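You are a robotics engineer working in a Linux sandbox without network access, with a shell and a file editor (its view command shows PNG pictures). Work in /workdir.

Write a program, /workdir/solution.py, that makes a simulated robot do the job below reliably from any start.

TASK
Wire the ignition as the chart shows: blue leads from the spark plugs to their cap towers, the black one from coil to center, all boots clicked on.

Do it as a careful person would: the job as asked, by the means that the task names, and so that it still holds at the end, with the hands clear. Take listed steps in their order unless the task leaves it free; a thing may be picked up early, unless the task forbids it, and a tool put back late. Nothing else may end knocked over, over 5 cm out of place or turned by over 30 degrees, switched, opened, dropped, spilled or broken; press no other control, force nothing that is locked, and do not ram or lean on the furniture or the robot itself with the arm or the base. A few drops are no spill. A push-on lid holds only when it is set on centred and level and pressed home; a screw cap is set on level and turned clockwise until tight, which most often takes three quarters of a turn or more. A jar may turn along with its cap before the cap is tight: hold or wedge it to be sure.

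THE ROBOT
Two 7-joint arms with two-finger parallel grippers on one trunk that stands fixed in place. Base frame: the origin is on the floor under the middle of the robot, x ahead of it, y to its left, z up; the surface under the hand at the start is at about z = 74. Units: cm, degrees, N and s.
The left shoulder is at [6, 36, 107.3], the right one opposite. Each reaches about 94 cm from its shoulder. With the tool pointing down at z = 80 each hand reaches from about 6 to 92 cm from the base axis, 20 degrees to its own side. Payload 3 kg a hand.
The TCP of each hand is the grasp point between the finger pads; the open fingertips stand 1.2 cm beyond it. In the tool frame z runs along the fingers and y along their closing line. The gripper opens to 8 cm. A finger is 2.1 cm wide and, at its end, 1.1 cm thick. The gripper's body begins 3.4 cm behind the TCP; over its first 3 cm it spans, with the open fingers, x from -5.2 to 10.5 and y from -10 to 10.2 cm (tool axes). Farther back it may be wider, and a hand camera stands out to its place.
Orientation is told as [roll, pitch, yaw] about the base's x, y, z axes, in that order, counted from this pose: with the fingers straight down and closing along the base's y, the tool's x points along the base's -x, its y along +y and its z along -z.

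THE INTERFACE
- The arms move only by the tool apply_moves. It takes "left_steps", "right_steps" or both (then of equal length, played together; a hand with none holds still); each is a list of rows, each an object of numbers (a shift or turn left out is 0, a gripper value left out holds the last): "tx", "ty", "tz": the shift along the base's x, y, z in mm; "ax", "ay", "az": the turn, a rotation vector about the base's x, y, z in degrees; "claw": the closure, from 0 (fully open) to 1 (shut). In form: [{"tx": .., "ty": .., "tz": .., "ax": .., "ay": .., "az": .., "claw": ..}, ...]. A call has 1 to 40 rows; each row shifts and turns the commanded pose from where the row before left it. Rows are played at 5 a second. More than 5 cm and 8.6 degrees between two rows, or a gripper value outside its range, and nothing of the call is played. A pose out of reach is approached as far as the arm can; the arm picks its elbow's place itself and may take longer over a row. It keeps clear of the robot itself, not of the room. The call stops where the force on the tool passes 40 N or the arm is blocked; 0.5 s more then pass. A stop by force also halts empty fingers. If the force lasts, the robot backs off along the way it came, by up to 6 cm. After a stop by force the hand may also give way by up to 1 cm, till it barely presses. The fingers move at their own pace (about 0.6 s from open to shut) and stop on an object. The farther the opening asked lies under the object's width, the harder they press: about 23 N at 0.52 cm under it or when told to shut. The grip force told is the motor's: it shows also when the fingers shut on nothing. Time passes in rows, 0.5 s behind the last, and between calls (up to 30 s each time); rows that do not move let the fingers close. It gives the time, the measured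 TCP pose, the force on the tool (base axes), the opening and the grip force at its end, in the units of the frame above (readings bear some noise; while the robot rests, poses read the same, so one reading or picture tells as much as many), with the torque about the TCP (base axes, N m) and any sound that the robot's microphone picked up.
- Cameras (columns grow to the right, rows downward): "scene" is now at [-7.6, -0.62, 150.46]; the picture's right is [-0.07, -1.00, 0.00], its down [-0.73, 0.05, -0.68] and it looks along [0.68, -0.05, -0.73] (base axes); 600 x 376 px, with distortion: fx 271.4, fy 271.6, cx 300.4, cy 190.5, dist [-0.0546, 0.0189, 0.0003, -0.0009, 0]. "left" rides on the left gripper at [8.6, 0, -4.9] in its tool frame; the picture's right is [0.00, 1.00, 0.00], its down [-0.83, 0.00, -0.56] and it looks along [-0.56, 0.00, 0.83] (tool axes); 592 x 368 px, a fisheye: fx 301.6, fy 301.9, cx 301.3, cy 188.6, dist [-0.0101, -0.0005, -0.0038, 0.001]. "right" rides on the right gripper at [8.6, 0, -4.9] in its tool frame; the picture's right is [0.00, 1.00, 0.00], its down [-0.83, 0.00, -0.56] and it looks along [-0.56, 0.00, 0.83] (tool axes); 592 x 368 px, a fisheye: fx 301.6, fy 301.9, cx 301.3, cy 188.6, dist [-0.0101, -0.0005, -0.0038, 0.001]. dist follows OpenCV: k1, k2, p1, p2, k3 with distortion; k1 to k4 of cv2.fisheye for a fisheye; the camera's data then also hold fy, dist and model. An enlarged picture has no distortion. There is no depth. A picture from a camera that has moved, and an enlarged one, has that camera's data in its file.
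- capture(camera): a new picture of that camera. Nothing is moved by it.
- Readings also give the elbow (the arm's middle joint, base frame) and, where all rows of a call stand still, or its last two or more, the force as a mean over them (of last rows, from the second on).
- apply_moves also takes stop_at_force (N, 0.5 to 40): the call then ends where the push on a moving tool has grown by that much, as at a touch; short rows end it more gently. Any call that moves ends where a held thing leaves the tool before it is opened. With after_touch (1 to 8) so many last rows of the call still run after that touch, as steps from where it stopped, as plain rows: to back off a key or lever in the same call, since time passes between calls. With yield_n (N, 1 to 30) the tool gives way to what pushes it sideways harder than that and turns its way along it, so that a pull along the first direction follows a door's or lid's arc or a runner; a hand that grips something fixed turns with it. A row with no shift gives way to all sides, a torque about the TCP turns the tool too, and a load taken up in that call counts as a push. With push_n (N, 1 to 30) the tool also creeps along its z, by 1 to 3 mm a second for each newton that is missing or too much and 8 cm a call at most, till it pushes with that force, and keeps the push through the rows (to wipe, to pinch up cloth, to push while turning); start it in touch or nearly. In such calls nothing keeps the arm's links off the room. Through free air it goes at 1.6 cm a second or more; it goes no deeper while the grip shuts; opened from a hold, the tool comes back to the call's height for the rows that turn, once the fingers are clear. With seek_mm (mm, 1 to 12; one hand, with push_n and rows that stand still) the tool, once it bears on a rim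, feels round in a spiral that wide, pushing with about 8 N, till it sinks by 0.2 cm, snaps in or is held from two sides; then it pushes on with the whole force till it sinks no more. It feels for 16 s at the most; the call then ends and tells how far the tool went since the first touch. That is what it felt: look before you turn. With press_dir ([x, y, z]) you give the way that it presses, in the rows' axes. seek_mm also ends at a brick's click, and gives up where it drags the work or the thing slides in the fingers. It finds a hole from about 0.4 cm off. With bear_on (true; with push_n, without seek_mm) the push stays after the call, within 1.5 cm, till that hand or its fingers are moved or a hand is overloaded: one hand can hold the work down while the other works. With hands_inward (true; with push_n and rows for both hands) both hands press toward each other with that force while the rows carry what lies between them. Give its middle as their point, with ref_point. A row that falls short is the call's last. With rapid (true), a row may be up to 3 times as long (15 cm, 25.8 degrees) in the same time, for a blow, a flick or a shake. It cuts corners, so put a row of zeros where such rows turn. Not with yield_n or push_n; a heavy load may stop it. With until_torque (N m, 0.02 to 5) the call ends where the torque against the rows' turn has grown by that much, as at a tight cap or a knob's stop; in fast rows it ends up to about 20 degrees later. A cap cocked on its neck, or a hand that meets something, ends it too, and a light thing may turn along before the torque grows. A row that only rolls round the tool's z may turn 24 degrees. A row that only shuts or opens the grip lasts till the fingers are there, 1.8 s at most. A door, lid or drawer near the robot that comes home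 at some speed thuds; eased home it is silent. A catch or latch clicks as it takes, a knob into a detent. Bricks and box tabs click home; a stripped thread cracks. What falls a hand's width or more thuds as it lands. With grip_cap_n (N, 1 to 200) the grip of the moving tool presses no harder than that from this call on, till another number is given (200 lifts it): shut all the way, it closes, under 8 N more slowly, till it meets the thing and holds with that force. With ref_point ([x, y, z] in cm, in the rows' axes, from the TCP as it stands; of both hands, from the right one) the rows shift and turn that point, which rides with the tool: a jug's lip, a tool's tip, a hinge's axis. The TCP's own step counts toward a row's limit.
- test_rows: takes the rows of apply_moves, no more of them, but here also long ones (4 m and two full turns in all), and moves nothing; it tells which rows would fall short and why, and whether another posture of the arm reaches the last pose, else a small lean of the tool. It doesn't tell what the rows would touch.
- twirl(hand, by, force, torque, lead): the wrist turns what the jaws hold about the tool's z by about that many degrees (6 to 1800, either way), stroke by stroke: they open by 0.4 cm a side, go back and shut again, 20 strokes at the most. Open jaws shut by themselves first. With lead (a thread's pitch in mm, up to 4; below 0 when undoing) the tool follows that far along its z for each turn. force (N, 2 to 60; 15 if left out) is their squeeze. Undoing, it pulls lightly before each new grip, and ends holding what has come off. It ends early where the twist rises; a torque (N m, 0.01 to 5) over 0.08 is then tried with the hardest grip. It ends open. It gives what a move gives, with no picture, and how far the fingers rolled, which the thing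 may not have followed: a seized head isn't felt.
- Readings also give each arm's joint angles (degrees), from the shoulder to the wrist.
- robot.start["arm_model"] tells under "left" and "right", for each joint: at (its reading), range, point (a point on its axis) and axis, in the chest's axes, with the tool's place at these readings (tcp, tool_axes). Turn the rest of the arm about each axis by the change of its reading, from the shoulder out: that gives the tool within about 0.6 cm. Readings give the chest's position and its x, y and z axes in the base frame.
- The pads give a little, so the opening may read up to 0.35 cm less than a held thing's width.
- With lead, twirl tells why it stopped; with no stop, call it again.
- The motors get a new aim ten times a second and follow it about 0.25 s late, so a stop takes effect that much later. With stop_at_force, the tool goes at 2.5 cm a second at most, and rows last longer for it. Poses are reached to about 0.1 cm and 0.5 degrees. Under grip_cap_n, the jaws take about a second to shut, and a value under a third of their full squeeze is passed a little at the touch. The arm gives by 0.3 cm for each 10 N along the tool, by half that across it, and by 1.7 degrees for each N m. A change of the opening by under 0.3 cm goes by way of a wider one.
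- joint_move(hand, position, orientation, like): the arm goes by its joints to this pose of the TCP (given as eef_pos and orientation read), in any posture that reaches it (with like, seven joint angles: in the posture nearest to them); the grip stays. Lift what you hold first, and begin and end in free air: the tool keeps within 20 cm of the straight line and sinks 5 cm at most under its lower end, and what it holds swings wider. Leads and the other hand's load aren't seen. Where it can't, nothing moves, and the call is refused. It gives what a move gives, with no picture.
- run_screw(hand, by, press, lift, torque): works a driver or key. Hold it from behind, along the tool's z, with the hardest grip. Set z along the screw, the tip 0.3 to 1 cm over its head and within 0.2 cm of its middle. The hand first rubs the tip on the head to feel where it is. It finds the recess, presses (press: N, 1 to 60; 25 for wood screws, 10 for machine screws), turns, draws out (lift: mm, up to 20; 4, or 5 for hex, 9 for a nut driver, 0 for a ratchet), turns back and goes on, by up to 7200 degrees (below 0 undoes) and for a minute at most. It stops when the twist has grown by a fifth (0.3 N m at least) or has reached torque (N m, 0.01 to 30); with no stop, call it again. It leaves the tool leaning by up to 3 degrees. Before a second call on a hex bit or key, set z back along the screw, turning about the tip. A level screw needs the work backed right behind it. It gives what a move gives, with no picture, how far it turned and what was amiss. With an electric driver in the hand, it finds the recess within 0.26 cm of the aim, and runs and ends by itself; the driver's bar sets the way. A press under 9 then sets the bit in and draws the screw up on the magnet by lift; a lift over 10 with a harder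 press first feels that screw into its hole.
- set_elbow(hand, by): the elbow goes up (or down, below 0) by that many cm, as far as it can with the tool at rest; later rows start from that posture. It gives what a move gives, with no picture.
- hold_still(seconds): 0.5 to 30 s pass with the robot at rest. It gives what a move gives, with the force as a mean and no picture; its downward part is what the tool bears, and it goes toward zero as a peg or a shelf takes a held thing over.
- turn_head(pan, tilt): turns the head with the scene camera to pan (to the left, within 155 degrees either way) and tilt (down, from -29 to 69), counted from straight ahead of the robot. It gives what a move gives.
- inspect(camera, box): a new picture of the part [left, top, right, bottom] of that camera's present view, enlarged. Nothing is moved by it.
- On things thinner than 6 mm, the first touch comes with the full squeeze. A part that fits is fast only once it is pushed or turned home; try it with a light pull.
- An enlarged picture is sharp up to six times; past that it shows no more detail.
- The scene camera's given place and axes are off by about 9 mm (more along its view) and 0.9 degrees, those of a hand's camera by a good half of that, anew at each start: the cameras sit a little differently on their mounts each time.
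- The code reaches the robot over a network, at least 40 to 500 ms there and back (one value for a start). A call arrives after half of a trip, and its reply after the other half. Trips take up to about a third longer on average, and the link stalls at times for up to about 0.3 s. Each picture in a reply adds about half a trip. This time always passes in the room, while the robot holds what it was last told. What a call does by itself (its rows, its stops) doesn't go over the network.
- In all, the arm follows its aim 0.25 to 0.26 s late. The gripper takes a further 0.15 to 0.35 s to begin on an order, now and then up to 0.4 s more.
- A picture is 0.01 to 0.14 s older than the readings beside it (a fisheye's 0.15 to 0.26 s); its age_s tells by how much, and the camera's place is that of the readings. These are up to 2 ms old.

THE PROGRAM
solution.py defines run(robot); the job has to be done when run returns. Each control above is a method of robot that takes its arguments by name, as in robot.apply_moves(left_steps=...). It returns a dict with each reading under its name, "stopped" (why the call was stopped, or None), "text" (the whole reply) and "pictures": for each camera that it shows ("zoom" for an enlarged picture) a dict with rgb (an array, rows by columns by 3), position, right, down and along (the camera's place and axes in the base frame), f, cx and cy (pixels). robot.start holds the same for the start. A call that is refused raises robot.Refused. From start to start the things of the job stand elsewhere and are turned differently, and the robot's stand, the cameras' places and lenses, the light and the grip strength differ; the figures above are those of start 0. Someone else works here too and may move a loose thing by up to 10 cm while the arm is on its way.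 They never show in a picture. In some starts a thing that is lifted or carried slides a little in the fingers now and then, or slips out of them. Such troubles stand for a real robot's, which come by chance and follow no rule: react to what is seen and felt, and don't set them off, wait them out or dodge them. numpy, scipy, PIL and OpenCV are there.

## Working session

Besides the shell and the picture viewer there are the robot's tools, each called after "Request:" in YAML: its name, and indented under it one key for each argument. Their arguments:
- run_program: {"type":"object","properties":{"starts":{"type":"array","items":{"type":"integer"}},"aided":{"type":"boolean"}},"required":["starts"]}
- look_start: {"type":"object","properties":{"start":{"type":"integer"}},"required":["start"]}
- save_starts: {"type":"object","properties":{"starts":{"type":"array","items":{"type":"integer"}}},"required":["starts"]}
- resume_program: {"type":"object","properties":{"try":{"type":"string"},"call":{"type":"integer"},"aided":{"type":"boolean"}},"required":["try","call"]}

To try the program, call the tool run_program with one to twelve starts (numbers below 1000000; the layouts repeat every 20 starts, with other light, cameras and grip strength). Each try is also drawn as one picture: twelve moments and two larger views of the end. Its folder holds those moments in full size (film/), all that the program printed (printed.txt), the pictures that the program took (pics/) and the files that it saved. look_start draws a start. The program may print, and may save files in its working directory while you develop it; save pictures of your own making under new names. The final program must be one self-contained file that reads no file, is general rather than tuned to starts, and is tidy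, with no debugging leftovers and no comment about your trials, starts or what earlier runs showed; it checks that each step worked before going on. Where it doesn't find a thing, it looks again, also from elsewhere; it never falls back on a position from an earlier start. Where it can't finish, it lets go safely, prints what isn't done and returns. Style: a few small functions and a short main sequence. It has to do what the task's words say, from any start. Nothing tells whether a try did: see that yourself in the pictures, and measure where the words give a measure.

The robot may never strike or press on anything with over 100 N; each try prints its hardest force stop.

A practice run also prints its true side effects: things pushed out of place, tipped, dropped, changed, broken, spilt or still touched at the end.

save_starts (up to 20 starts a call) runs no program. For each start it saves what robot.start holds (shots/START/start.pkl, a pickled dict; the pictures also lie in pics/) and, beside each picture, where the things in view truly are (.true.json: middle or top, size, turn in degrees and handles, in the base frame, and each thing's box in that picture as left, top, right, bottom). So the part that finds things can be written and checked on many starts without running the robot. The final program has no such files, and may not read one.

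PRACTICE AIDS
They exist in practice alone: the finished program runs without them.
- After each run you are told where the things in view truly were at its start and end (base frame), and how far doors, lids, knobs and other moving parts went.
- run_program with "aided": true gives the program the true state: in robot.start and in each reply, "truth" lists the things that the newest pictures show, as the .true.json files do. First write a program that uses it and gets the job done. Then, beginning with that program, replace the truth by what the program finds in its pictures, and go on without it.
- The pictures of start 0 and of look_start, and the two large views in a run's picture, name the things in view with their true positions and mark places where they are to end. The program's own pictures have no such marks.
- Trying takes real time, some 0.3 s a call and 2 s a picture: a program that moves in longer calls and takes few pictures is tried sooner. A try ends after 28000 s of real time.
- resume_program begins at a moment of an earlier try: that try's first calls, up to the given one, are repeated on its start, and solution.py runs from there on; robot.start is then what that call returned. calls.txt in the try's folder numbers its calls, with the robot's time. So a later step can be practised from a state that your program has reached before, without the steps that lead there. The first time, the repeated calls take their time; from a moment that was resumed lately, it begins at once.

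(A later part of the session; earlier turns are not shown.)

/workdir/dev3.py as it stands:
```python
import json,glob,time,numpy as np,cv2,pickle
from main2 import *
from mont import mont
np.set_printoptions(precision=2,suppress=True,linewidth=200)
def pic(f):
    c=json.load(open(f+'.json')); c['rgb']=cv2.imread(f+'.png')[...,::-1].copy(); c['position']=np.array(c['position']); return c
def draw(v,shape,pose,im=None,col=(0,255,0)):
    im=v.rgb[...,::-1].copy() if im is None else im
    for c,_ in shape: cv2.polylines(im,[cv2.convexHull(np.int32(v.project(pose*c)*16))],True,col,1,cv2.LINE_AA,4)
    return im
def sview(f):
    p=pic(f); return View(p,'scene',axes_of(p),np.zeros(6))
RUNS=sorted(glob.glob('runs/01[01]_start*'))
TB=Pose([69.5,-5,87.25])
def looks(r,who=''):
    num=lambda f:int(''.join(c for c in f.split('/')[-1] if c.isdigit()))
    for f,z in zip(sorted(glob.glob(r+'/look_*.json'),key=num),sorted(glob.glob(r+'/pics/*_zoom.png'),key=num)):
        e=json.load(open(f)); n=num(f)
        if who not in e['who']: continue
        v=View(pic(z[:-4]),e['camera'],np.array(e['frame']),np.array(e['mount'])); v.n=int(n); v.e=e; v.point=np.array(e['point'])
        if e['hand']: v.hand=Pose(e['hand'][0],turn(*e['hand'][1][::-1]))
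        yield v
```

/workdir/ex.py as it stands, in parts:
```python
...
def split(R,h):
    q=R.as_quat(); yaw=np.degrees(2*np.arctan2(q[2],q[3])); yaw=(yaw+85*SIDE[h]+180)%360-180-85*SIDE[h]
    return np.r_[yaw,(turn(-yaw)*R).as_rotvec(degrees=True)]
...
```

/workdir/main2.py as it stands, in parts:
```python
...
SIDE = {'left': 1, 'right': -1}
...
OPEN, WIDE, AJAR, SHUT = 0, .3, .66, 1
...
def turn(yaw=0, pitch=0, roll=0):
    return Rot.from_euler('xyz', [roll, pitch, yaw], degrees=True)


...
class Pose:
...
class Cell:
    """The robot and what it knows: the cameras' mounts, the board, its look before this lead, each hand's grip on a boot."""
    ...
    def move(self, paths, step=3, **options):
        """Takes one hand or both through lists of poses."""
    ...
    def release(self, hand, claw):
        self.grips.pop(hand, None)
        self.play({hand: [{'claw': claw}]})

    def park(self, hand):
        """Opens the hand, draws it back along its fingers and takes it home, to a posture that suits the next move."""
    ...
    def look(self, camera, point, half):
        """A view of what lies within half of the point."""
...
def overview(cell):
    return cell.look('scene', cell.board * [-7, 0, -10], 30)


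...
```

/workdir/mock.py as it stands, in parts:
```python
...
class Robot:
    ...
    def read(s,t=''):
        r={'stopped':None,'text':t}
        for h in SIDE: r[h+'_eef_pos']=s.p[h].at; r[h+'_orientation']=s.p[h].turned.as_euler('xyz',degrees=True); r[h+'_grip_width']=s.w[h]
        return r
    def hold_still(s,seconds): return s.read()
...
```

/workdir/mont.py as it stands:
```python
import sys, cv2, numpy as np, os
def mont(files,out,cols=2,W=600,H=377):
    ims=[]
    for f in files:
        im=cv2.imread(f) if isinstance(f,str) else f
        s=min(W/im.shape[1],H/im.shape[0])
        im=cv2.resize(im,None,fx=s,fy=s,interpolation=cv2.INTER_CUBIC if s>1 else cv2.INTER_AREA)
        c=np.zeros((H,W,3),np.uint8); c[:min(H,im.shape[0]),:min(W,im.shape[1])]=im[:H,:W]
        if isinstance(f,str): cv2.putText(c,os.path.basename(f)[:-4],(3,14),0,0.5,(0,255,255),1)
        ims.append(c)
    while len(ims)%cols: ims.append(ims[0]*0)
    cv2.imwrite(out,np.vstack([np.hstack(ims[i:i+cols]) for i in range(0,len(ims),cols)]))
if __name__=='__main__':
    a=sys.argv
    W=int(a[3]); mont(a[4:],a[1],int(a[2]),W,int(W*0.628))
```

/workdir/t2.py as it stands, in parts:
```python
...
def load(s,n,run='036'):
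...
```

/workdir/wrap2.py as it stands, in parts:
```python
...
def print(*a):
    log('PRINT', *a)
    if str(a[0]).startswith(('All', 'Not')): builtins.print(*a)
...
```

```bash
cd /workdir && diff main.py main2.py; cat t2.py; cat wrap2.py fault2.py
```

```text
8c8
< from itertools import islice
---
> from itertools import islice, product
121a122,123
> CHART = np.linspace([15, -30, 5], [15, 30, 5])
> TOPS = np.vstack([np.minimum(cloud + 1.7 * Z, [np.inf, np.inf, CENTRE[2]]) for cloud, _ in BOARD] + [CHART])
186,194c188,192
<     def cables(self, colour, middle):
<         """Poses on the table round that point, turned either way along a cable that lies straight and on its own."""
<         grid = middle + np.mgrid[-20:20:.25, -24:24:.25, 1:2].reshape(3, -1).T
<         points = grid[map_coordinates(self.mask(colour), self.project(grid).T[::-1], order=0) > .5]
<         for point in points[::8]:
<             near = points[np.linalg.norm(points - point, axis=1) < 4]
<             (across, along), axes = np.linalg.eigh(np.cov(near[:, :2].T, bias=True))
<             if across < .2 and along > 4:
<                 yield from (Pose(near.mean(0) + .4 * Z, turn(bearing(way * axes[:, 1]))) for way in (1, -1))
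---
>     def apart(self, colour, points):
>         """How far each point looks from the nearest spot of that colour; NaN if it is out of the picture."""
>         pixels = cv2.distanceTransform(np.uint8(self.mask(colour) < .5), cv2.DIST_L2, 3)
>         pixels = map_coordinates(pixels, self.project(points).T[::-1], order=0, cval=np.nan)
>         return pixels * np.linalg.norm(points - self.eye, axis=1) / self.f
289c287
<     """The robot and what it knows: the board, the cameras' mounts, each hand's grip on a boot, a half fitted lead."""
---
>     """The robot and what it knows: the cameras' mounts, the board, its look before this lead, each hand's grip on a boot."""
294c292
<         self.board, self.grips, self.half_fitted = None, {}, False
---
>         self.board, self.before, self.grips, self.half_fitted = None, None, {}, False
500,501c498
<     tops = np.vstack([cloud + 1.7 * Z for cloud, _ in BOARD] + [np.linspace([15, -30, 0], [15, 30, 0])])
<     x, y, z = (pose.inv() * (cell.board * tops)).T
---
>     x, y, z = (pose.inv() * cell.board * TOPS).T
506,508c503,505
< def beside_board(cell, point):
<     x, y, _ = cell.board.inv() * point
<     return -28 < x < 14 and abs(y) < 60 and (abs(y) > 20.5 or x < -21.5)
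---
> def beside_board(cell, points):
>     x, y, z = (cell.board.inv() * points).T
>     return (abs(x + 7) < 21) & (abs(y) < 60) & (z < -9) & ((abs(y) > 20.5) | (x < -21.5))
552,554c549,566
< def pick_cable(cell, colour, noted):
<     """Takes a lead by its cable, near the place that was tried last. Returns the hand that holds it."""
<     options, last = [], noted[-1] if noted else WORK_AREA
---
> def overview(cell):
>     return cell.look('scene', cell.board * [-7, 0, -10], 30)
> 
> 
> def is_new(cell, colour, points):
>     return cell.before.apart(colour, points) > .5
> 
> 
> def fell_on_board(cell, colour):
>     """Whether the board shows the colour where it did not before."""
>     points = cell.board * np.mgrid[-20:14:.5, -17:17:.5, -10:-9].reshape(3, -1).T
>     return np.sum(is_new(cell, colour, points) & (overview(cell).apart(colour, points) == 0)) > 20
> 
> 
> def scan(cell, colour):
>     """The points over the table that have the colour from nearly all sides."""
>     points = WORK_AREA + np.mgrid[-22:24:.3, -64:60:.3, .3:19:.3].reshape(3, -1).T
>     points, apart = points[~(overview(cell).apart(colour, points) > .4)], []
556,559c568,572
<         middle = aside(cell, hand, 62, 0) * (-6 * side * Y)
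<         cell.move({hand: [aside(cell, hand, 52, 31)]})
<         options += [(hand, pose) for pose in cell.look(hand, middle, 26).cables(colour, middle)
<                     if beside_board(cell, pose.at) and fits_in(cell, hand, pose)]
---
>         cell.release(hand, OPEN)
>         for out, yaw in product((8, 34), (-50, 40)):
>             middle = cell.board * [-7, out * side, -13]
>             cell.move({hand: [Pose(middle, turn(yaw * side)) * Pose([-8, 0, 29])]})
>             apart.append(cell.look(hand, middle, 26).apart(colour, points))
560a574,596
>     return points[np.less(apart, .15).sum(0) >= np.maximum(.7 * np.isfinite(apart).sum(0), 3)]
> 
> 
> def pinches(cell, points, wanted):
>     """Poses with wanted points between the fingers and room for these to come down, each with the half width that is held."""
>     for seed in wanted[::len(wanted) // 200 + 1]:
>         near = np.vstack([points, cell.board * TOPS - 1.7 * Z])
>         near = near[np.linalg.norm((near - seed)[:, :2], axis=1) < 5]
>         at = near[np.linalg.norm(near - seed, axis=1) < 1.2].mean(0)
>         for yaw in range(-180, 180, 15):
>             hand, pose = HAND[np.sign(at[1] - cell.board.at[1])], Pose(at + .7 * Z, turn(yaw)).raised(TABLE + 1.4)
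>             x, y, z = (pose.inv() * near).T
>             across = np.sort(np.r_[0, abs(y[(abs(x) < 1.4) & (z > -1.6)]), 9])
>             half = across[np.argmax(np.diff(across) > 1.9)]
>             if 0 < half < 1.7 and fits_in(cell, hand, pose):
>                 yield hand, pose, half
> 
> 
> def pick_cable(cell, colour, noted):
>     """Takes a lead by any part: one that fell on the board, else one near the place tried last. Returns the hand."""
>     fallen, points, last = fell_on_board(cell, colour), scan(cell, colour), noted[-1] if noted else WORK_AREA
>     wanted = points[is_new(cell, colour, points) if fallen else beside_board(cell, points)]
>     options = list(pinches(cell, points, wanted))
563c599,600
<     hand, pose = min(options, key=lambda o: (times_in(noted, o[1].at), np.linalg.norm(o[1].at - last), abs(o[1].yaw())))
---
>     options.sort(key=lambda o: o[2] + np.linalg.norm(o[1].at - last) / 30 + abs(o[1].yaw()) / 900)
>     hand, pose, half = min(options, key=lambda o: times_in(noted, o[1].at))
565,566c602,603
<     cell.release(hand, WIDE)
<     cell.move({hand: [pose + 24 * Z, pose + 6 * Z]})
---
>     cell.release(hand, min(1 - (half + .5) / 4, AJAR))
>     cell.move({hand: [pose.raised(TABLE + 26), pose + 6 * Z]})
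569c606
<     if not .2 < cell.now[hand + '_grip_width'] < 1.5:
---
>     if cell.now[hand + '_grip_width'] < .2:
572,573c609,611
<     over_pegs = [Pose([cell.board.at[0] + 6, pose.at[1], TABLE + height], pose.turned) for height in (20, 37)]
<     cell.move({hand: [within_reach(hand, pose) for pose in over_pegs]}, 1, stop_at_force=15)
---
>     over = wanted.mean(0)[:2] if fallen else [cell.board.at[0] + 6, pose.at[1]]
>     lift = [pose + 9 * Z] + [Pose([*over, TABLE + height], pose.turned) for height in (28, 37)]
>     cell.move({hand: [within_reach(hand, pose) for pose in lift]}, 1, stop_at_force=8)
582,583c620,621
<     high = within_reach(hand, Pose(cell.pose(hand).at, cell.upright(hand)).raised(TABLE + 48))
<     cell.move({hand: [high, aside(cell, hand, 58, 37), aside(cell, hand, 79, 5)]}, 1, stop_at_force=15)
---
>     high = within_reach(hand, Pose(cell.pose(hand).at, cell.upright(hand)).raised(TABLE + 52))
>     cell.move({hand: [high] + [aside(cell, hand, *place) for place in ((58, 52), (58, 37), (79, 5))]}, 1, stop_at_force=15)
699,700c737,738
<     noted, stuck = [], 0
<     for _ in range(20):
---
>     cell.before, noted, stuck = None, [], 0
>     for attempt in range(24):
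703a742
>             cell.before = cell.before or overview(cell)
706c745
<             elif stuck == 3:
---
>             elif stuck == 3 or 0 < attempt < 10 and not cell.grips and fell_on_board(cell, lead.colour):
from dev3 import *
import main2, pickle, os
CASES=((1,1143),(2,715),(3,169),(4,319),(5,400),(7,426),(8,169),(9,287),(1,254),(1,467),(2,171),(5,171))
def load(s,n,run='036'):
    f=f'case_{run}_{s}_{n}.pkl'
    if os.path.exists(f): return pickle.load(open(f,'rb'))
    r=f'runs/{run}_start{s}'; num=lambda f:int(''.join(c for c in f.split('/')[-1] if c.isdigit()))
    # pair looks with zooms through the calls list
    calls=[l.split() for l in open(r+'/calls.txt')]; ins=[int(c[0]) for c in calls if c[-1]=='inspect']
    zs=sorted(glob.glob(r+'/pics/*_zoom.png'),key=num); assert len(ins)==len(zs),(len(ins),len(zs))
    z=dict(zip(ins,zs)); vs=[]
    L=[l for l in open(r+'/out.txt') if 'FELL' in l and int(l.split()[1])<n]; before=int(L[-1].split()[-1])
    ns=[num(f) for f in sorted(glob.glob(r+'/look_*.json'),key=num) if num(f)<n][-9:]
    for k in [before]+ns:
        e=json.load(open(r+'/look_%03d.json'%k)); vs.append((pic(z[k][:-4]),e['camera'],np.array(e['frame']),np.array(e['mount'])))
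    b=np.load(r+'/cloud_%03d.npz'%n)['board']
    pickle.dump((vs,b),open(f,'wb')); return vs,b
class C:
    def __init__(s,k,n,run='036'):
        vs,b=load(k,n,run); s.vs=[View(*v) for v in vs]; s.board=Pose(b[:3],turn(b[3])); s.before=s.vs[0]; s.it=iter(s.vs[2:])
    def look(s,cam,p,h): return s.vs[1] if cam=='scene' else next(s.it)
    def release(s,*a): pass
    def move(s,*a,**k): pass
    def park(s,*a): pass
def plot(c,P,W,opts=(),S=11):
    out=[]
    for ax,lo,hi in (((1,0),(-25,50),(15,84)),((1,2),(-25,73),(15,94)),((0,2),(48,73),(88,94))):
        im=np.zeros((int((hi[1]-lo[1])*S),int((hi[0]-lo[0])*S),3),np.uint8)
        def px(p):
            u=(p[...,ax[0]]-lo[0])*S; 
            if ax[0]==1: u=im.shape[1]-u
            return np.int32(np.stack([u,(hi[1]-p[...,ax[1]])*S],-1))
        inside=lambda A:A[(A[:,1]>-27)&(A[:,1]<15)]
        for A,col in ((c.board*np.vstack([x for x,_ in BOARD]),(90,90,90)),(inside(P),(160,110,0)),(inside(W),(0,0,255))):
            for u,v in px(A): cv2.circle(im,(int(u),int(v)),1,col,-1)
        for i,(h,p,half) in list(enumerate(opts))[::-1]: cv2.line(im,*[tuple(px(p*(k*Y-.7*Z)).tolist()) for k in(-1.3,1.3)],(0,255,255) if i==0 else (0,160,0),3 if i==0 else 1)
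        out.append(im)
    return np.vstack(out)
if __name__=='__main__':
    ims=[]
    for s,n in CASES[:4]:
        c=C(s,n); P=scan(c,'blue'); W=P[is_new(c,'blue',P)]; ims.append(plot(c,P,W))
    cv2.imwrite('m.jpg',np.hstack(ims))
    mont([v.rgb[...,::-1] for v in c.vs[2:]],'m2.jpg',4,480,330)


# ---- dev wrapper ----
import builtins, sys, json, time, traceback
np.set_printoptions(precision=2, suppress=True, linewidth=250)
def log(*a): open('out.txt', 'a').write(' '.join(str(v) for v in a) + '\n')
def print(*a):
    log('PRINT', *a)
    if str(a[0]).startswith(('All', 'Not')): builtins.print(*a)
def callers():
    f, n = sys._getframe(2), []
    while f and f.f_code.co_name not in ('run', 'run0', 'wire'):
        if f.f_code.co_name not in ('do', 'play', 'move', 'carry', 'call', '_do', '_look', '_boot'): n.append(f.f_code.co_name)
        f = f.f_back
    return '<'.join(n)
class Proxy:
    def __init__(s, robot): s.robot, s.start, s.Refused, s.n, s.last = robot, robot.start, robot.Refused, 0, None
    def __getattr__(s, name):
        def call(**kw):
            s.n += 1
            s.last = r = getattr(s.robot, name)(**kw)
            if 'left_eef_pos' in r and name != 'hold_still':
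                extra = [l[:200] for l in r['text'].split('\n') if not l.startswith(('left_', 'right_', 'chest', 'head', 'time', 'left joints', 'right joints', 'stops so far')) and 'as was asked' not in l]
                hs = [h for h in SIDE if h + '_steps' in kw or kw.get('hand') == h]
                log('#%d' % s.n, r['time'], callers(), *[(h[0], r[h + '_eef_pos'], [round(a) for a in r[h + '_orientation']], [round(a) for a in r[h + '_ft_force']], r[h + '_grip_width'], round(r[h + '_grip_force'])) for h in hs], *extra)
            return r
        return call
G = {}
look0, boot0, refine0, adjust0, wire0, run0 = Cell.look, View.boot, View.refine, adjust, wire, run
def _look(s, camera, point, half):
    v = look0(s, camera, point, half); v.truth = s.robot.last.get('truth', []); v.n = s.robot.n; v.cell = s
    json.dump(dict(camera=camera, frame=v.frame.tolist(), mount=list(s.mounts[camera]), point=list(point), who=callers(), truth=v.truth,
                   hand=None if camera == 'scene' else [s.now[camera + '_eef_pos'], s.now[camera + '_orientation'], s.now[camera + '_grip_width']]), open('look_%03d.json' % v.n, 'w'), default=float)
    return v
def _refine(s, *a):
    r = refine0(s, *a); G['fits'].append(r); return r
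def _boot(s, guesses, *a, **k):
    G['fits'] = []; t = time.time(); r = boot0(s, guesses, *a, **k)
    score, b = max(G['fits'], key=lambda m: m[0], default=(0, guesses[0])); g = guesses[len(guesses) // 2]
    d = g.inv() * b; msg = ''
    tr = [t for t in s.truth if 'boot' in t['name'] and np.linalg.norm(t['centre'] - b.at) < 3]
    if tr:
        tr = min(tr, key=lambda t: np.linalg.norm(t['centre'] - b.at)); msg = 'ERR %s true yaw %s tilt %s' % (np.array([.6, 0, -.9]) - b.inv() * np.array(tr['centre']), tr.get('yaw'), tr.get('tilt'))
    log('   FIT', s.n, callers(), s.camera, 'score %.2f' % score, b.at, b.turned.as_euler('xyz', degrees=True).round(), *(('vs guess', d.at, d.turned.as_rotvec(degrees=True).round(1)) if len(guesses) < 40 else ()), msg, '%.1fs' % (time.time() - t))
    im = s.rgb[..., ::-1].copy()
    for c, _ in BOOT: cv2.polylines(im, [cv2.convexHull(np.int32(s.project(b * c) * 16))], True, (0, 255, 0), 1, cv2.LINE_AA, 4)
    cv2.putText(im, '%d %s %.2f' % (s.n, callers().split('<')[0], score), (5, 30), 0, 1, (0, 255, 255), 2)
    cv2.imwrite('fit_%03d.jpg' % s.n, im)
    return r
def adjust(views, board, mounts, parts, reach):
    b, m = adjust0(views, board, mounts, parts, reach); log('   BOARD', b.at - [69.5, -5, 87.25], '%.2f misfit %.2f' % (b.yaw(), m), *mounts.values()); return b, m
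def wire(cell, lead):
    log('LEAD', lead.name, lead.first.seat.at, lead.second.seat.at); G['lead'] = lead.name; return wire0(cell, lead)
pinches0, fell0, lay0, draw0 = pinches, fell_on_board, lay_out, Cell.draw_up
def pinches(cell, points, wanted):
    t = time.time(); ps = list(pinches0(cell, points, wanted)); s = look0(cell, 'scene', cell.board * [-7, 0, -10], 30); im = cv2.resize(s.rgb[..., ::-1], None, fx=2, fy=2)
    n = cell.robot.n; np.savez_compressed('cloud_%03d.npz' % n, points=np.float32(points), wanted=np.float32(wanted), board=np.r_[cell.board.at, cell.board.yaw()])
    cv2.imwrite('ov_%03d.jpg' % n, im)
    for pts, c in ((points, (255, 255, 0)), (wanted, (0, 0, 255))):
        for u, v in np.int32(2 * s.project(pts) + .5): cv2.circle(im, (int(u), int(v)), 0, c)
    for h, p, half in ps: cv2.line(im, *[tuple(np.int32(2 * s.project(p * (k * Y - .7 * Z))).tolist()) for k in (-1, 1)], (0, 255, 0), 1)
    cv2.imwrite('cab_%03d.jpg' % n, im); log('   PINCHES', n, len(points), len(wanted), len(ps), '%.1fs' % (time.time() - t)); return ps
def fell_on_board(cell, colour):
    points = cell.board * np.mgrid[-20:14:.5, -17:17:.5, -10:-9].reshape(3, -1).T
    k = np.sum(is_new(cell, colour, points) & (overview(cell).apart(colour, points) == 0)); log('   FELL', cell.robot.n, k, 'before', cell.before.n); return k > 20
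def lay_out(cell, colour, noted):
    G['lay'] = G.get('lay', 0) + 1
    if G['lay'] > 4: raise KeyboardInterrupt
    lay0(cell, colour, noted); G['lay'] = 0; log('   LAID OUT')
def _draw(s, hand):
    draw0(s, hand)
    if 'pick_cable' in callers() or sys._getframe(1).f_code.co_name == 'pick_cable':
        keep = s.now; cv2.imwrite('held_%03d.jpg' % s.robot.n, look0(s, hand, s.pose(hand).at, 9).rgb[..., ::-1])
Cell.draw_up = _draw
Cell.look, View.boot, View.refine = _look, _boot, _refine
def run(robot):
    G['seed'] = int(abs(sum(robot.start['left_eef_pos'])) * 100)
    try: run0(Proxy(robot))
    except KeyboardInterrupt: builtins.print('gave up')
    except Exception: log(traceback.format_exc()); builtins.print('CRASH')

# ---- dev: own practice drops ----
KINDS = ['fit1', 'fit1', 'fit2', None, None]
wire1, call0 = wire, Proxy.__getattr__
def wire(cell, lead):
    G.setdefault('rng', np.random.default_rng(G['seed'] + SALT)); G['fault'] = G['rng'].choice(KINDS); G['cell'] = cell
    return wire1(cell, lead)
def _getattr(s, name):
    f = call0(s, name)
    if name != 'apply_moves': return f
    def call(**kw):
        who, kind = callers(), G.get('fault'); hs = [h for h in SIDE if h + '_steps' in kw]; n = len(kw[hs[0] + '_steps'])
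        hit = n > 5 and kind is not None and {'lift': who == 'hang<catch', 'spread': who == 'spread<catch', 'fit1': who == 'fit' and len(hs) == 2, 'fit2': who == 'fit' and len(hs) == 1}[kind]
        if not hit: return f(**kw)
        G['fault'] = None if kind == 'lift' else 'lift'; k = int(G['rng'].integers(3, min(n - 1, 20))); h = hs[G['rng'].integers(len(hs))]
        log('FAULT', kind, h, k, n)
        kw = {a: [dict(r) for r in v[:k + 2]] if a.endswith('_steps') else v for a, v in kw.items()}; kw[h + '_steps'][k - 2]['claw'] = .45
        f(**kw); f(**{h + '_steps': [{}, {}, {}]})
        r = f(**{h + '_steps': [{'claw': 1}, {}]}); r['stopped'] = 'practice drop'
        return r
    return call
Proxy.__getattr__ = _getattr
```

```bash
cd /workdir && cat mk3.sh exhead2.py ex3body.py dev3.py | head -120; cat endm.py sh.sh; nproc; ls runs | wc -l; ls runs/036_start3 | head -30
```

```text
(cat exhead2.py; echo "def print(*a): open('out.txt','a').write(' '.join(str(v) for v in a)+'\n')"; cat ex3body.py) | sed "s/{'claw':0.6}/{'claw':0.66}/" > ex3.py; cp ex3.py solution.py; python3 -c "import ex3"
import numpy as np, cv2, json
from scipy.spatial.transform import Rotation as Rot
np.set_printoptions(precision=2,suppress=True,linewidth=200)
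T={f'p{i+1}':np.array([55.5,6.5-4.6*i,82.0]) for i in range(6)}
for k,a in zip('153624',range(6)):
    t=np.radians(150-60*a); T['t'+k]=np.array([69.5+5*np.cos(t),-5+5*np.sin(t),87.25])
T['c']=np.array([69.5,-5,89.05]); T['coil']=np.array([70.5,-19.5,87.95])
SIDE={'left':1,'right':-1}
def turn(yaw=0,pitch=0): return Rot.from_euler('yz',[pitch,yaw],degrees=True)
def split(R,h):
    q=R.as_quat(); yaw=np.degrees(2*np.arctan2(q[2],q[3])); yaw=(yaw+85*SIDE[h]+180)%360-180-85*SIDE[h]
    return np.r_[yaw,(turn(-yaw)*R).as_rotvec(degrees=True)]
def join(a): return turn(a[0])*Rot.from_rotvec(a[1:],degrees=True)
class Z:
    def __init__(s,robot):
        s.b=robot; s.r=robot.start; s.tilt={}; s.skew={}; s.log=[]
        s.cam={}
        for h in SIDE:
            p=s.r['pictures'][h]; Ri=s.rot(h).inv()
            s.cam[h]=(Ri.apply(np.array(p['position'])-s.pos(h)),Ri.apply([p['right'],p['down'],p['along']]),p)
    def pos(s,h): return np.array(s.r[h+'_eef_pos'])
    def rot(s,h): return Rot.from_euler('xyz',s.r[h+'_orientation'],degrees=True)
    def send(s,tag,rows,**kw):
        s.r=r=s.b.apply_moves(**{h+'_steps':v for h,v in rows.items()},**kw)
        extra=[l[:300] for l in r['text'].split('\n') if not l.startswith(('left_','right_','chest','head','time','left joints','right joints','stops so far')) and 'as was asked' not in l]
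        if extra or tag in('push','grip','tug'): print(tag,r['time'],[(h,r[h+'_eef_pos'],r[h+'_ft_force'],r[h+'_grip_width'],[int(a) for a in r[h+'_joint angles']]) for h in rows],extra)
        return r
    def go(s,*legs,claw=None,step=4.0,tag='go',**kw):
        hs={h for l in legs for h in l}; cur={h:(s.pos(h),split(s.rot(h),h)) for h in hs}; rows={h:[] for h in hs}
        for leg in legs:
            to={h:(np.array(leg[h][0],float),split(leg[h][1],h)) if h in leg else cur[h] for h in hs}
            n=int(max(max(np.linalg.norm(to[h][0]-cur[h][0])/step,np.linalg.norm(to[h][1]-cur[h][1])/8.2) for h in hs))+1
            for h in hs:
                d=(to[h][0]-cur[h][0])*10/n; R=[join(a) for a in np.linspace(cur[h][1],to[h][1],n+1)]
                for a,b in zip(R,R[1:]): rows[h].append(dict(zip(('tx','ty','tz','ax','ay','az'),map(float,np.r_[d,(b*a.inv()).as_rotvec(degrees=True)]))))
            cur=to
        for h in hs:
            if claw is not None: rows[h][0]['claw']=claw
        for i in range(0,len(rows[h]),40):
            r=s.send(tag,{h:v[i:i+40] for h,v in rows.items()},**kw)
            if r['stopped']: raise RuntimeError(r['stopped'])
    def at(s,h,foot,yaw,up=0): return (np.array(foot,float)+[0,0,2.1+up],turn(yaw+s.skew.get(h,0),s.tilt.get(h,0)))
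    def rise(s,h,dz): return (s.pos(h)+[0,0,dz],s.rot(h))
    def look(s,h,P,half,tag):
        o,ax,p=s.cam[h]; d=ax@(s.rot(h).inv().apply(np.array(P)-s.pos(h))-o)
        r=np.hypot(d[0],d[1])+1e-9; t=np.arctan2(r,d[2]); u=p['cx']+p['f']*t*d[0]/r; v=p['cy']+p['f']*t*d[1]/r
        w=p['f']*np.arctan(half/np.linalg.norm(d))
        box=[int(max(0,u-w)),int(max(0,v-w)),int(min(592,u+w)),int(min(368,v+w))]
        r=s.b.inspect(camera=h,box=box) if half else s.b.capture(camera=h)
        tr=[t for t in r.get('truth',[]) if 'boot' in t['name']]
        s.log.append(dict(tag=tag,hand=h,pos=s.r[h+'_eef_pos'],rpy=s.r[h+'_orientation'],P=list(map(float,P)),truth=tr,width=s.r[h+'_grip_width'],eye=list(map(float,list(r['pictures'].values())[0]['position']))))
        json.dump(s.log,open('log.json','w'))
        if tag in('held','hover') and tr:
            t=min(tr,key=lambda t:np.linalg.norm(np.array(t['centre'])-s.pos(h)))
            if np.linalg.norm(np.array(t['centre'])-s.pos(h))<3: print('   ',tag,h,turn(-split(s.rot(h),h)[0]).apply(np.array(t['centre'])-s.pos(h)),t.get('yaw'),t.get('tilt'),s.r[h+'_grip_width'])
    def pick(s,feet):
        s.go({h:s.at(h,f,0,6) for h,f in feet.items()},claw=0.6); s.r=s.b.hold_still(seconds=0.5)
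        for h,f in feet.items(): s.look(h,np.array(f)+[0,0,1.5],4,'pick')
        s.go({h:s.at(h,f,0) for h,f in feet.items()},step=1.5)
        s.go({h:s.at(h,f,0) for h,f in feet.items()})
        s.send('grip',{h:[{'claw':1.0},{}] for h in feet})
        s.go({h:s.rise(h,2) for h in feet},step=1)
        for h in feet: s.look(h,s.pos(h)-[0,0,.6],2.8,'held')
    def push(s,h,name,yaw):
        s.go({h:s.at(h,T[name],yaw,0.5)})
        s.go({h:s.at(h,T[name],yaw,0.5)})
        s.look(h,s.pos(h)-[0,0,.6],2.8,'hover')
        r=s.send('push',{h:[{'tz':-4}]*8},stop_at_force=20)
        if 'snap' not in r['text']:
            print('NO SNAP',name); s.look(h,s.pos(h)-[0,0,.6],2.8,'hover')
            r=s.send('push',{h:[{}]*5},push_n=20,seek_mm=8,press_dir=[0,0,-1])
        s.send('open',{h:[{'claw':0.6}]})
    def home(s,h): return ([52,34*SIDE[h],100],turn())
    def scene(s,box=(215,115,395,245)): s.b.inspect(camera='scene',box=list(box))

LEAN=-7
def truthboot(x,near):
    r=x.b.capture(camera=x.cur)
    tr=[t for t in r.get('truth',[]) if 'boot' in t['name']]
    t=min(tr,key=lambda t:np.linalg.norm(np.array(t['centre'])-near))
    print('  truth',t['centre'],t.get('yaw'),t.get('tilt'),'off',np.array(t['centre'])-near,'t',x.r['time'])
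    return np.array(t['centre'])
def grasp(foot,R,back=0): return (foot+R.apply([0,0,2.1+back]),R*turn(0,LEAN))
def pick1(x,h,f):
    x.go({h:x.at(h,f,0,16)},{h:x.at(h,f,0,7)},claw=0.66); x.r=x.b.hold_still(seconds=0.5)
    x.look(h,f+[0,0,1.5],4,'pick')
    x.go({h:x.at(h,f,0,2.8)}); x.go({h:x.at(h,f,0,2.8)})
    x.go({h:x.at(h,f,0)},step=1.5)
    x.send('grip',{h:[{'claw':1.0},{}]})
    x.go({h:x.rise(h,3)},step=1)
    x.look(h,x.pos(h)-[0,0,.6],2.8,'held')
def reset(x,h):
    print('  joints',h,x.r[h+'_joint angles'])
    x.r=x.b.joint_move(hand=h,position=[52,34*SIDE[h],105],orientation=[0,0,0],like=[2,-12,0,135,0,56,2])
    print('  joints',h,x.r[h+'_joint angles'],x.r['time'])
def lead(x,near,P,Q):
    A,B=('left','right') if near[1]>0 else ('right','left'); sg=SIDE[A]
    near=np.r_[near,74.6]; black=P=='c'
    print('LEAD',P,Q)
    x.tilt={h:LEAN for h in SIDE}; x.skew={}
    pick1(x,A,near)
    e=-90*sg; out=turn(e).apply([1,0,0])
    spot=np.array([58,-5+25*sg,106.]); hang=spot-out*10.8+[0,0,25-5*black]
    x.go({A:x.at(A,near+[5,0,17],0)},{A:x.at(A,near+[17,0,35-5*black],0)},{A:x.at(A,near+[17,0,43-5*black],0)},step=2.5)
    R=turn(e+180,-94)
    x.go({A:x.at(A,hang,e),B:([62,-5-7*sg,108],turn(110*sg))},step=2.5)
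    foot=spot-R.apply([.6,0,1.7])
    x.go({B:grasp(foot,R,10)},claw=0.3)
    if np.linalg.norm(x.pos(B)-grasp(foot,R,10)[0])>1: raise RuntimeError('short')
    x.cur=B
    for i in range(3):
        x.r=x.b.hold_still(seconds=.5); c=truthboot(x,spot)
    x.look(B,c,8,'hang'); x.look(A,x.pos(A)-[0,0,.6],2.8,'held')
    if P in('p3','p6','c'): x.scene((120,10,480,236))
    foot=c-R.apply([.6,0,1.7])
    x.go({B:grasp(foot,R,4)}); x.r=x.b.hold_still(seconds=.5); c=truthboot(x,c); foot=c-R.apply([.6,0,1.7])
    x.look(B,c,4,'hang')
    x.go({B:grasp(foot,R,0)},step=1.5)
    x.send('grip',{B:[{'claw':1.0},{}]})
import glob, cv2, numpy as np, sys
from mont import mont
run=sys.argv[1]; S=sys.argv[2:]
for k in range(0,len(S),4):
    ims=[]
    for s in S[k:k+4]:
        fs=sorted(glob.glob(f'runs/{run}_start{s}/pics/*_zoom.png'))
        for f in fs[-2:]:
            im=cv2.imread(f); im=cv2.resize(im,None,fx=500/im.shape[0],fy=500/im.shape[0],interpolation=cv2.INTER_CUBIC)
            cv2.putText(im,s+' '+f[-12:-9],(3,18),0,.6,(0,255,255),2); ims.append(im)
    mont(ims,f'end_{k//4}.jpg',4,500,500)
#!/bin/bash
awk -v a=$3 -v b=$4 '/^#/{n=substr($1,2)+0} n>=a && n<=b' runs/$1_start$2/out.txt | grep -v -E "^#[0-9]+ [0-9.]+ (release|park)" | sed -e "s/[(),']//g" | cut -c1-${5:-260}
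2
160
cab_169.jpg
cab_228.jpg
cab_289.jpg
cab_345.jpg
calls.txt
cloud_169.npz
cloud_228.npz
cloud_289.npz
cloud_345.npz
film
film.png
fit_075.jpg
fit_080.jpg
fit_090.jpg
fit_101.jpg
fit_104.jpg
look_009.json
look_012.json
look_017.json
look_022.json
look_027.json
look_032.json
look_040.json
look_045.json
look_050.json
look_055.json
look_061.json
look_064.json
look_067.json
look_070.json
```

```bash
cd /workdir && python3 endm.py 035 4001 4102 4203 4304 4405 4507 4608 4709 4811 4914 5018 5120 2>&1 | tail -3; ls runs | grep 035; ls -la end_*.jpg
```

```text
035_start4001
035_start4102
035_start4203
035_start4304
035_start4405
035_start4507
035_start4608
035_start4709
035_start4811
035_start4914
035_start5018
035_start5120
-rw-r--r-- 1 agent agent 469567 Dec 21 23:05 end_0.jpg
-rw-r--r-- 1 agent agent 492769 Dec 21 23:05 end_1.jpg
-rw-r--r-- 1 agent agent 488886 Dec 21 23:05 end_2.jpg
```

View /workdir/end_0.jpg

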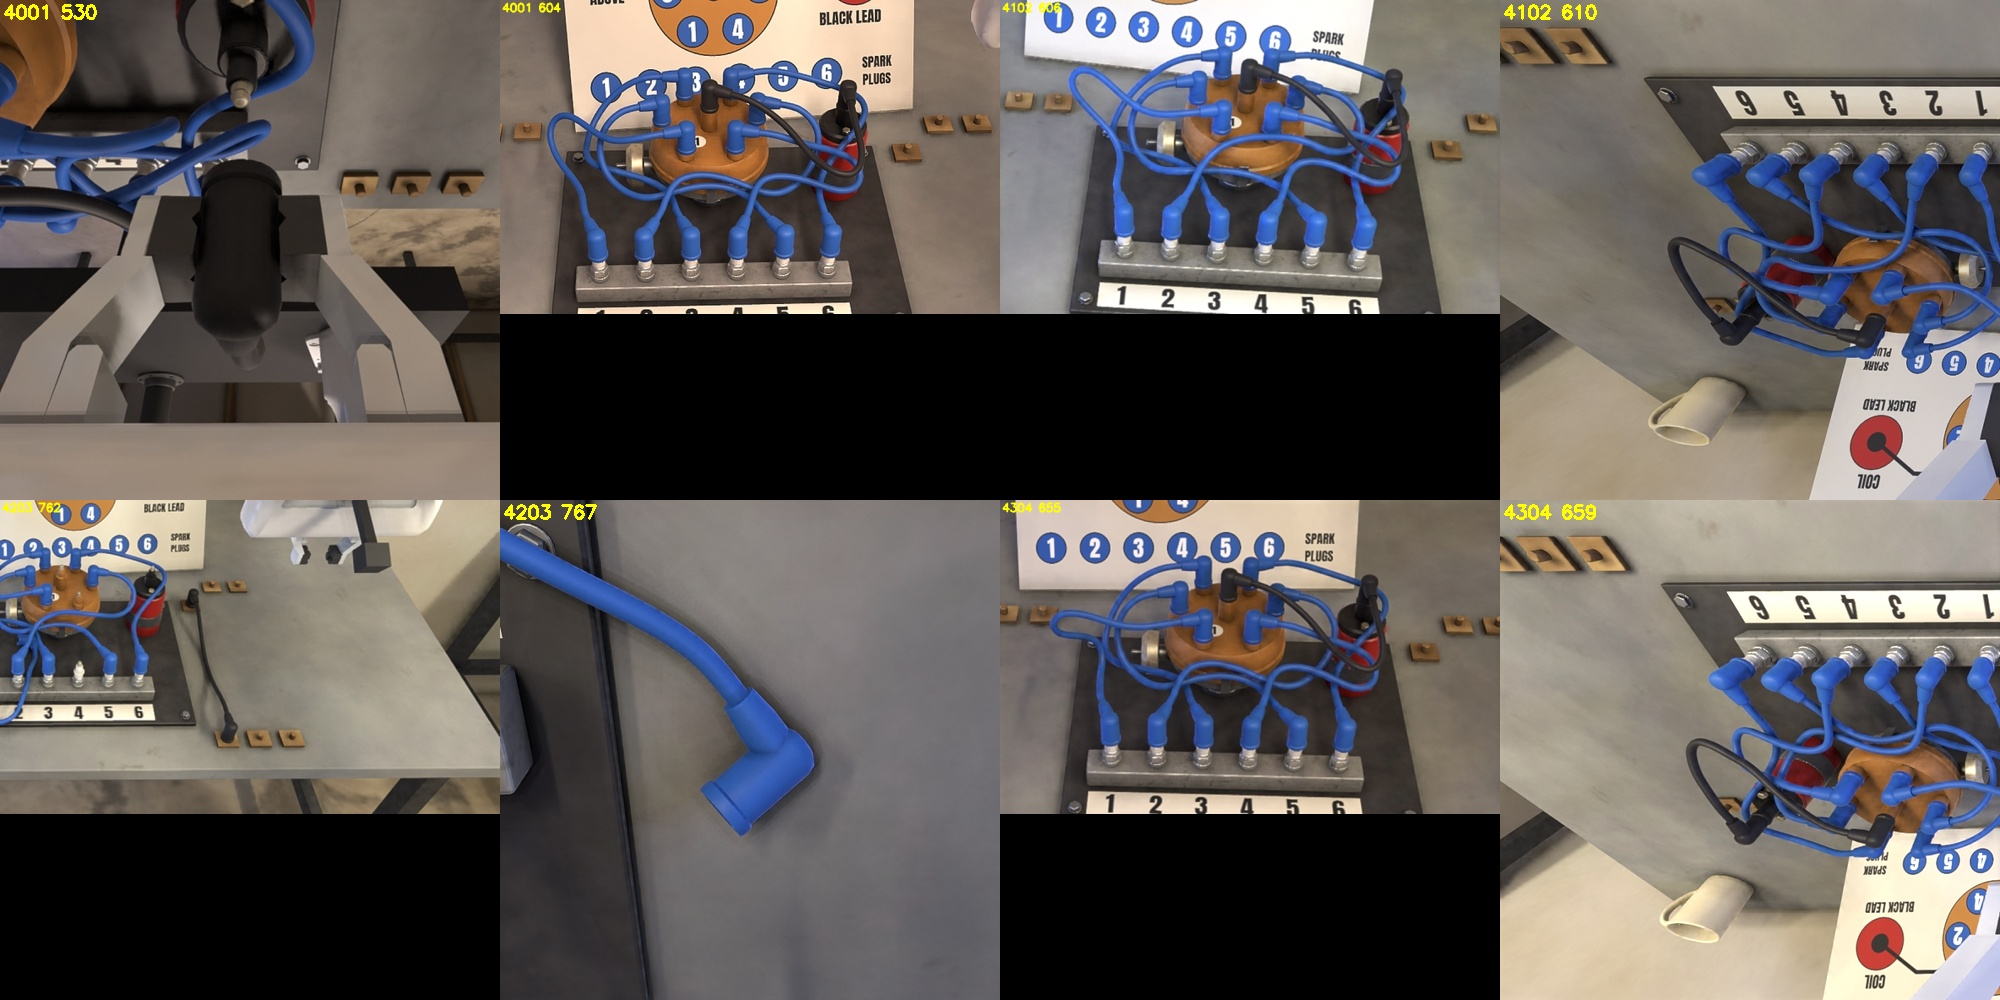

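```bash
cd /workdir && cat dev3.py && cat > cases.py <<'E'
import json, glob, numpy as np
CASES=((1,1143),(2,715),(3,169),(4,319),(5,400),(7,426),(8,169),(9,287))
out={}
for s,n in CASES:
    r=f'runs/036_start{s}'
    m={}
    for f in sorted(glob.glob(r+'/look_*.json'),key=lambda f:int(f.split('_')[-1][:-5]))[-30:]:
        e=json.load(open(f)); m[e['camera']]=e['mount']
    b=np.load(r+'/cloud_%03d.npz'%n)['board']
    line=[l for l in open(r+'/calls.txt') if l.split()[0]==str(n)][0]
    lead=None
    for l in open(r+'/out.txt'):
        if l.startswith('LEAD'): lead=l.strip()
        if l.startswith('#') and int(l.split()[0][1:])>n: break
    print(s,n,line.strip(),lead,len(m))
    out[s]=dict(n=n,mounts=m,board=b.tolist(),lead=lead)
json.dump(out,open('cases.json','w'))
E
python3 cases.py; sed -n 165,172p runs/036_start3/calls.txt
```

```text
import json,glob,time,numpy as np,cv2,pickle
from main2 import *
from mont import mont
np.set_printoptions(precision=2,suppress=True,linewidth=200)
def pic(f):
    c=json.load(open(f+'.json')); c['rgb']=cv2.imread(f+'.png')[...,::-1].copy(); c['position']=np.array(c['position']); return c
def draw(v,shape,pose,im=None,col=(0,255,0)):
    im=v.rgb[...,::-1].copy() if im is None else im
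    for c,_ in shape: cv2.polylines(im,[cv2.convexHull(np.int32(v.project(pose*c)*16))],True,col,1,cv2.LINE_AA,4)
    return im
def sview(f):
    p=pic(f); return View(p,'scene',axes_of(p),np.zeros(6))
RUNS=sorted(glob.glob('runs/01[01]_start*'))
TB=Pose([69.5,-5,87.25])
def looks(r,who=''):
    num=lambda f:int(''.join(c for c in f.split('/')[-1] if c.isdigit()))
    for f,z in zip(sorted(glob.glob(r+'/look_*.json'),key=num),sorted(glob.glob(r+'/pics/*_zoom.png'),key=num)):
        e=json.load(open(f)); n=num(f)
        if who not in e['who']: continue
        v=View(pic(z[:-4]),e['camera'],np.array(e['frame']),np.array(e['mount'])); v.n=int(n); v.e=e; v.point=np.array(e['point'])
        if e['hand']: v.hand=Pose(e['hand'][0],turn(*e['hand'][1][::-1]))
        yield v
1 1143 1143 1759.3 s inspect LEAD lead 2 [55.45  1.82 82.96] [ 69.46 -10.08  88.06] 3
2 715 715 1139.2 s inspect LEAD lead 1 [55.45  6.52 82.94] [65.13 -2.48 88.04] 3
3 169 169 251.1 s inspect LEAD lead 3 [55.48 -2.77 82.95] [73.81 -2.51 88.05] 3
4 319 319 518.7 s inspect LEAD lead 5 [ 55.51 -11.85  82.96] [69.46  0.11 88.06] 3
5 400 400 546.3 s inspect LEAD lead 6 [ 55.39 -16.51  82.91] [73.75 -7.57 88.01] 3
7 426 426 617.2 s inspect LEAD lead 5 [ 55.54 -11.99  82.96] [69.53 -0.07 88.06] 3
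8 169 169 268.2 s inspect LEAD lead 3 [55.47 -2.78 82.93] [73.8  -2.55 88.03] 3
9 287 287 356.3 s inspect LEAD lead 6 [ 55.42 -16.45  82.96] [73.75 -7.45 88.06] 3
165 246.8 s apply_moves
166 248.0 s joint_move
167 250.2 s hold_still
168 250.6 s capture
169 251.1 s inspect
170 253.2 s apply_moves
171 256.2 s apply_moves
172 259.4 s apply_moves
```

```bash
cd /workdir && cat > hv.py <<'E'

# ---- dev harness: views of a fallen lead ----
import pickle, json
CASES = json.loads('''CASESJSON''')
TIMES = {'1':1759.3,'2':1139.2,'3':251.1,'4':518.7,'5':546.3,'7':617.2,'8':268.2,'9':356.3}
def run(robot):
    st = robot.hold_still(seconds=.5); robot.start.update({k: v for k, v in st.items() if k != 'pictures'})
    cell = Cell(robot); key = min(TIMES, key=lambda k: abs(TIMES[k] - st['time'])); c = CASES[key]
    cell.mounts = {k: np.array(v) for k, v in c['mounts'].items()}; cell.board = Pose(c['board'][:3], turn(c['board'][3]))
    middle, out = cell.board * [-6, -2, -6], {}
    def keep(name, v): out[name] = (v.picture, v.camera, v.frame, cell.mounts[v.camera])
    keep('scene', overview(cell))
    for hand, side in SIDE.items():
        cell.release(hand, OPEN)
        for yaw, pitch in ((45, -5), (0, 10), (0, -25), (-45, -25), (-90, -25), (-135, -10), (-180, 0)):
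            try:
                cell.move({hand: [Pose(middle, turn(yaw * side, pitch)) * Pose([-4, 0, 24])]})
                keep((hand, yaw, pitch), cell.look(hand, middle, 22))
            except Trouble as t: print(hand, yaw, pitch, t, cell.now['text'][-300:])
        cell.park(hand)
    pickle.dump(out, open('views.pkl', 'wb')); print('case', key, len(out))
E
python3 - <<'E'
s=open('main2.py').read()+open('hv.py').read().replace('CASESJSON',open('cases.json').read())
open('solution.py','w').write(s)
E
python3 -c "import solution" && echo ok
```

```text
ok
```

Request:
resume_program:
  try: "036_start3"
  call: 169

```text
start 3: the program ran to its end; ended at 339 s after 68 calls; force stops 0; side effects: none; picture: runs/037_start3/film.png
truly, at the start (base frame, cm): blue spark lead middle [64.0, 16.5, 75.6]; blue lead boot middle [80.4, 16.5, 76.3], turned 180.0 degrees; blue lead boot middle [47.6, 16.5, 76.3], turned 0.0 degrees; blue spark lead middle [64.0, 21.3, 75.6]; blue lead boot middle [80.4, 21.3, 76.3], turned 180.0 degrees; blue lead boot middle [47.6, 21.3, 76.3], turned 0.0 degrees; blue spark lead middle [64.0, 26.1, 75.6]; blue lead boot middle [80.4, 26.1, 76.3], turned 180.0 degrees; blue lead boot middle [47.6, 26.1, 76.3], turned 0.0 degrees; blue spark lead middle [64.0, 30.9, 75.6]; blue lead boot middle [80.4, 30.9, 76.3], turned 180.0 degrees; blue lead boot middle [47.6, 30.9, 76.3], turned 0.0 degrees; blue spark lead middle [64.0, -33.8, 75.6]; blue lead boot middle [80.4, -33.8, 76.3], turned 180.0 degrees; blue lead boot middle [47.6, -33.8, 76.3], turned 0.0 degrees; blue spark lead middle [64.0, -38.6, 75.6]
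truly, at the end (base frame, cm): blue spark lead middle [64.0, 16.5, 75.6]; blue lead boot middle [80.4, 16.5, 76.3], turned 180.0 degrees; blue lead boot middle [47.6, 16.5, 76.3], turned 0.0 degrees; blue spark lead middle [64.0, 21.3, 75.6]; blue lead boot middle [80.4, 21.3, 76.3], turned 180.0 degrees; blue lead boot middle [47.6, 21.3, 76.3], turned 0.0 degrees; blue spark lead middle [64.0, 26.1, 75.6]; blue lead boot middle [80.4, 26.1, 76.3], turned 180.0 degrees; blue lead boot middle [47.6, 26.1, 76.3], turned 0.0 degrees; blue spark lead middle [69.5, -5.5, 84.2]; blue lead boot middle [76.4, -13.9, 77.0], turned 128.0 degrees; blue lead boot middle [61.9, 1.0, 77.0], turned -33.0 degrees; blue spark lead middle [64.0, -33.8, 75.6]; blue lead boot middle [80.4, -33.8, 76.3], turned 180.0 degrees; blue lead boot middle [47.6, -33.8, 76.3], turned 0.0 degrees; blue spark lead middle [64.0, -38.6, 75.6]
case 3 15
```

Request:
resume_program:
  try: "036_start4"
  call: 319

```text
start 4: the program ran to its end; ended at 605 s after 68 calls; force stops 0; side effects: none; picture: runs/038_start4/film.png
truly, at the start (base frame, cm): blue spark lead middle [64.0, 16.5, 75.6]; blue lead boot middle [80.4, 16.5, 76.3], turned 180.0 degrees; blue lead boot middle [47.6, 16.5, 76.3], turned 0.0 degrees; blue spark lead middle [64.0, 21.3, 75.6]; blue lead boot middle [80.4, 21.3, 76.3], turned 180.0 degrees; blue lead boot middle [47.6, 21.3, 76.3], turned 0.0 degrees; blue spark lead middle [64.0, 26.1, 75.6]; blue lead boot middle [80.4, 26.1, 76.3], turned 180.0 degrees; blue lead boot middle [47.6, 26.1, 76.3], turned 0.0 degrees; blue spark lead middle [64.0, 30.9, 75.6]; blue lead boot middle [80.4, 30.9, 76.3], turned 180.0 degrees; blue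 lead boot middle [47.6, 30.9, 76.3], turned 0.0 degrees; blue spark lead middle [64.0, -33.8, 75.6]; blue lead boot middle [80.4, -33.8, 76.3], turned 180.0 degrees; blue lead boot middle [47.6, -33.8, 76.3], turned 0.0 degrees; blue spark lead middle [64.0, -38.6, 75.6]
truly, at the end (base frame, cm): blue spark lead middle [64.0, 16.5, 75.6]; blue lead boot middle [80.3, 16.5, 76.3], turned -179.0 degrees; blue lead boot middle [47.6, 16.5, 76.3], turned 0.0 degrees; blue spark lead middle [68.8, -18.8, 81.6]; blue lead boot middle [77.1, -26.5, 76.1], turned 133.0 degrees; blue lead boot middle [58.1, -10.1, 78.7], turned -30.0 degrees; blue spark lead middle [74.9, -19.2, 81.5]; blue lead boot middle [65.0, -22.1, 75.7], turned -5.0 degrees; blue lead boot middle [73.9, -8.2, 87.1], turned -80.0 degrees; blue spark lead middle [66.9, 3.8, 83.8]; blue lead boot middle [73.7, -1.9, 87.1], turned 105.0 degrees; blue lead boot middle [56.1, -2.5, 81.9], turned 22.0 degrees; blue spark lead middle [64.0, -33.8, 75.6]; blue lead boot middle [80.4, -33.8, 76.3], turned 180.0 degrees; blue lead boot middle [47.6, -33.8, 76.3], turned 0.0 degrees; blue spark lead middle [64.0, -38.6, 75.6]
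case 4 15
```

Request:
resume_program:
  try: "036_start5"
  call: 400

```text
start 5: the program ran to its end; ended at 617 s after 68 calls; force stops 0; side effects: none; picture: runs/039_start5/film.png
truly, at the start (base frame, cm): blue spark lead middle [64.0, 16.5, 75.6]; blue lead boot middle [80.4, 16.5, 76.3], turned 180.0 degrees; blue lead boot middle [47.6, 16.5, 76.3], turned 0.0 degrees; blue spark lead middle [64.0, 21.3, 75.6]; blue lead boot middle [80.4, 21.3, 76.3], turned 180.0 degrees; blue lead boot middle [47.6, 21.3, 76.3], turned 0.0 degrees; blue spark lead middle [64.0, 26.1, 75.6]; blue lead boot middle [80.4, 26.1, 76.3], turned 180.0 degrees; blue lead boot middle [47.6, 26.1, 76.3], turned 0.0 degrees; blue spark lead middle [64.0, 30.9, 75.6]; blue lead boot middle [80.4, 30.9, 76.3], turned 180.0 degrees; blue lead boot middle [47.6, 30.9, 76.3], turned 0.0 degrees; blue spark lead middle [64.0, -33.8, 75.6]; blue lead boot middle [80.4, -33.8, 76.3], turned 180.0 degrees; blue lead boot middle [47.6, -33.8, 76.3], turned 0.0 degrees; blue spark lead middle [64.0, -38.6, 75.6]
truly, at the end (base frame, cm): blue spark lead middle [64.0, 16.5, 75.6]; blue lead boot middle [80.4, 16.5, 76.3], turned 180.0 degrees; blue lead boot middle [47.6, 16.5, 76.3], turned 0.0 degrees; blue spark lead middle [69.1, -6.1, 86.3]; blue lead boot middle [60.8, -13.3, 77.1], turned 31.0 degrees; blue lead boot middle [77.9, 1.1, 82.4], turned -143.0 degrees; blue spark lead middle [66.7, 4.0, 84.3]; blue lead boot middle [73.7, -1.9, 87.1], turned 105.0 degrees; blue lead boot middle [56.1, -2.5, 82.0], turned 22.0 degrees; blue spark lead middle [68.4, -31.4, 76.9]; blue lead boot middle [58.9, -38.0, 75.8], turned 7.0 degrees; blue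 lead boot middle [62.1, -26.6, 75.1], turned 18.0 degrees; blue spark lead middle [64.0, -33.9, 75.6]; blue lead boot middle [80.4, -33.8, 76.3], turned -179.0 degrees; blue lead boot middle [47.6, -33.8, 76.3], turned 0.0 degrees; blue spark lead middle [64.0, -38.7, 75.6]
case 5 15
```

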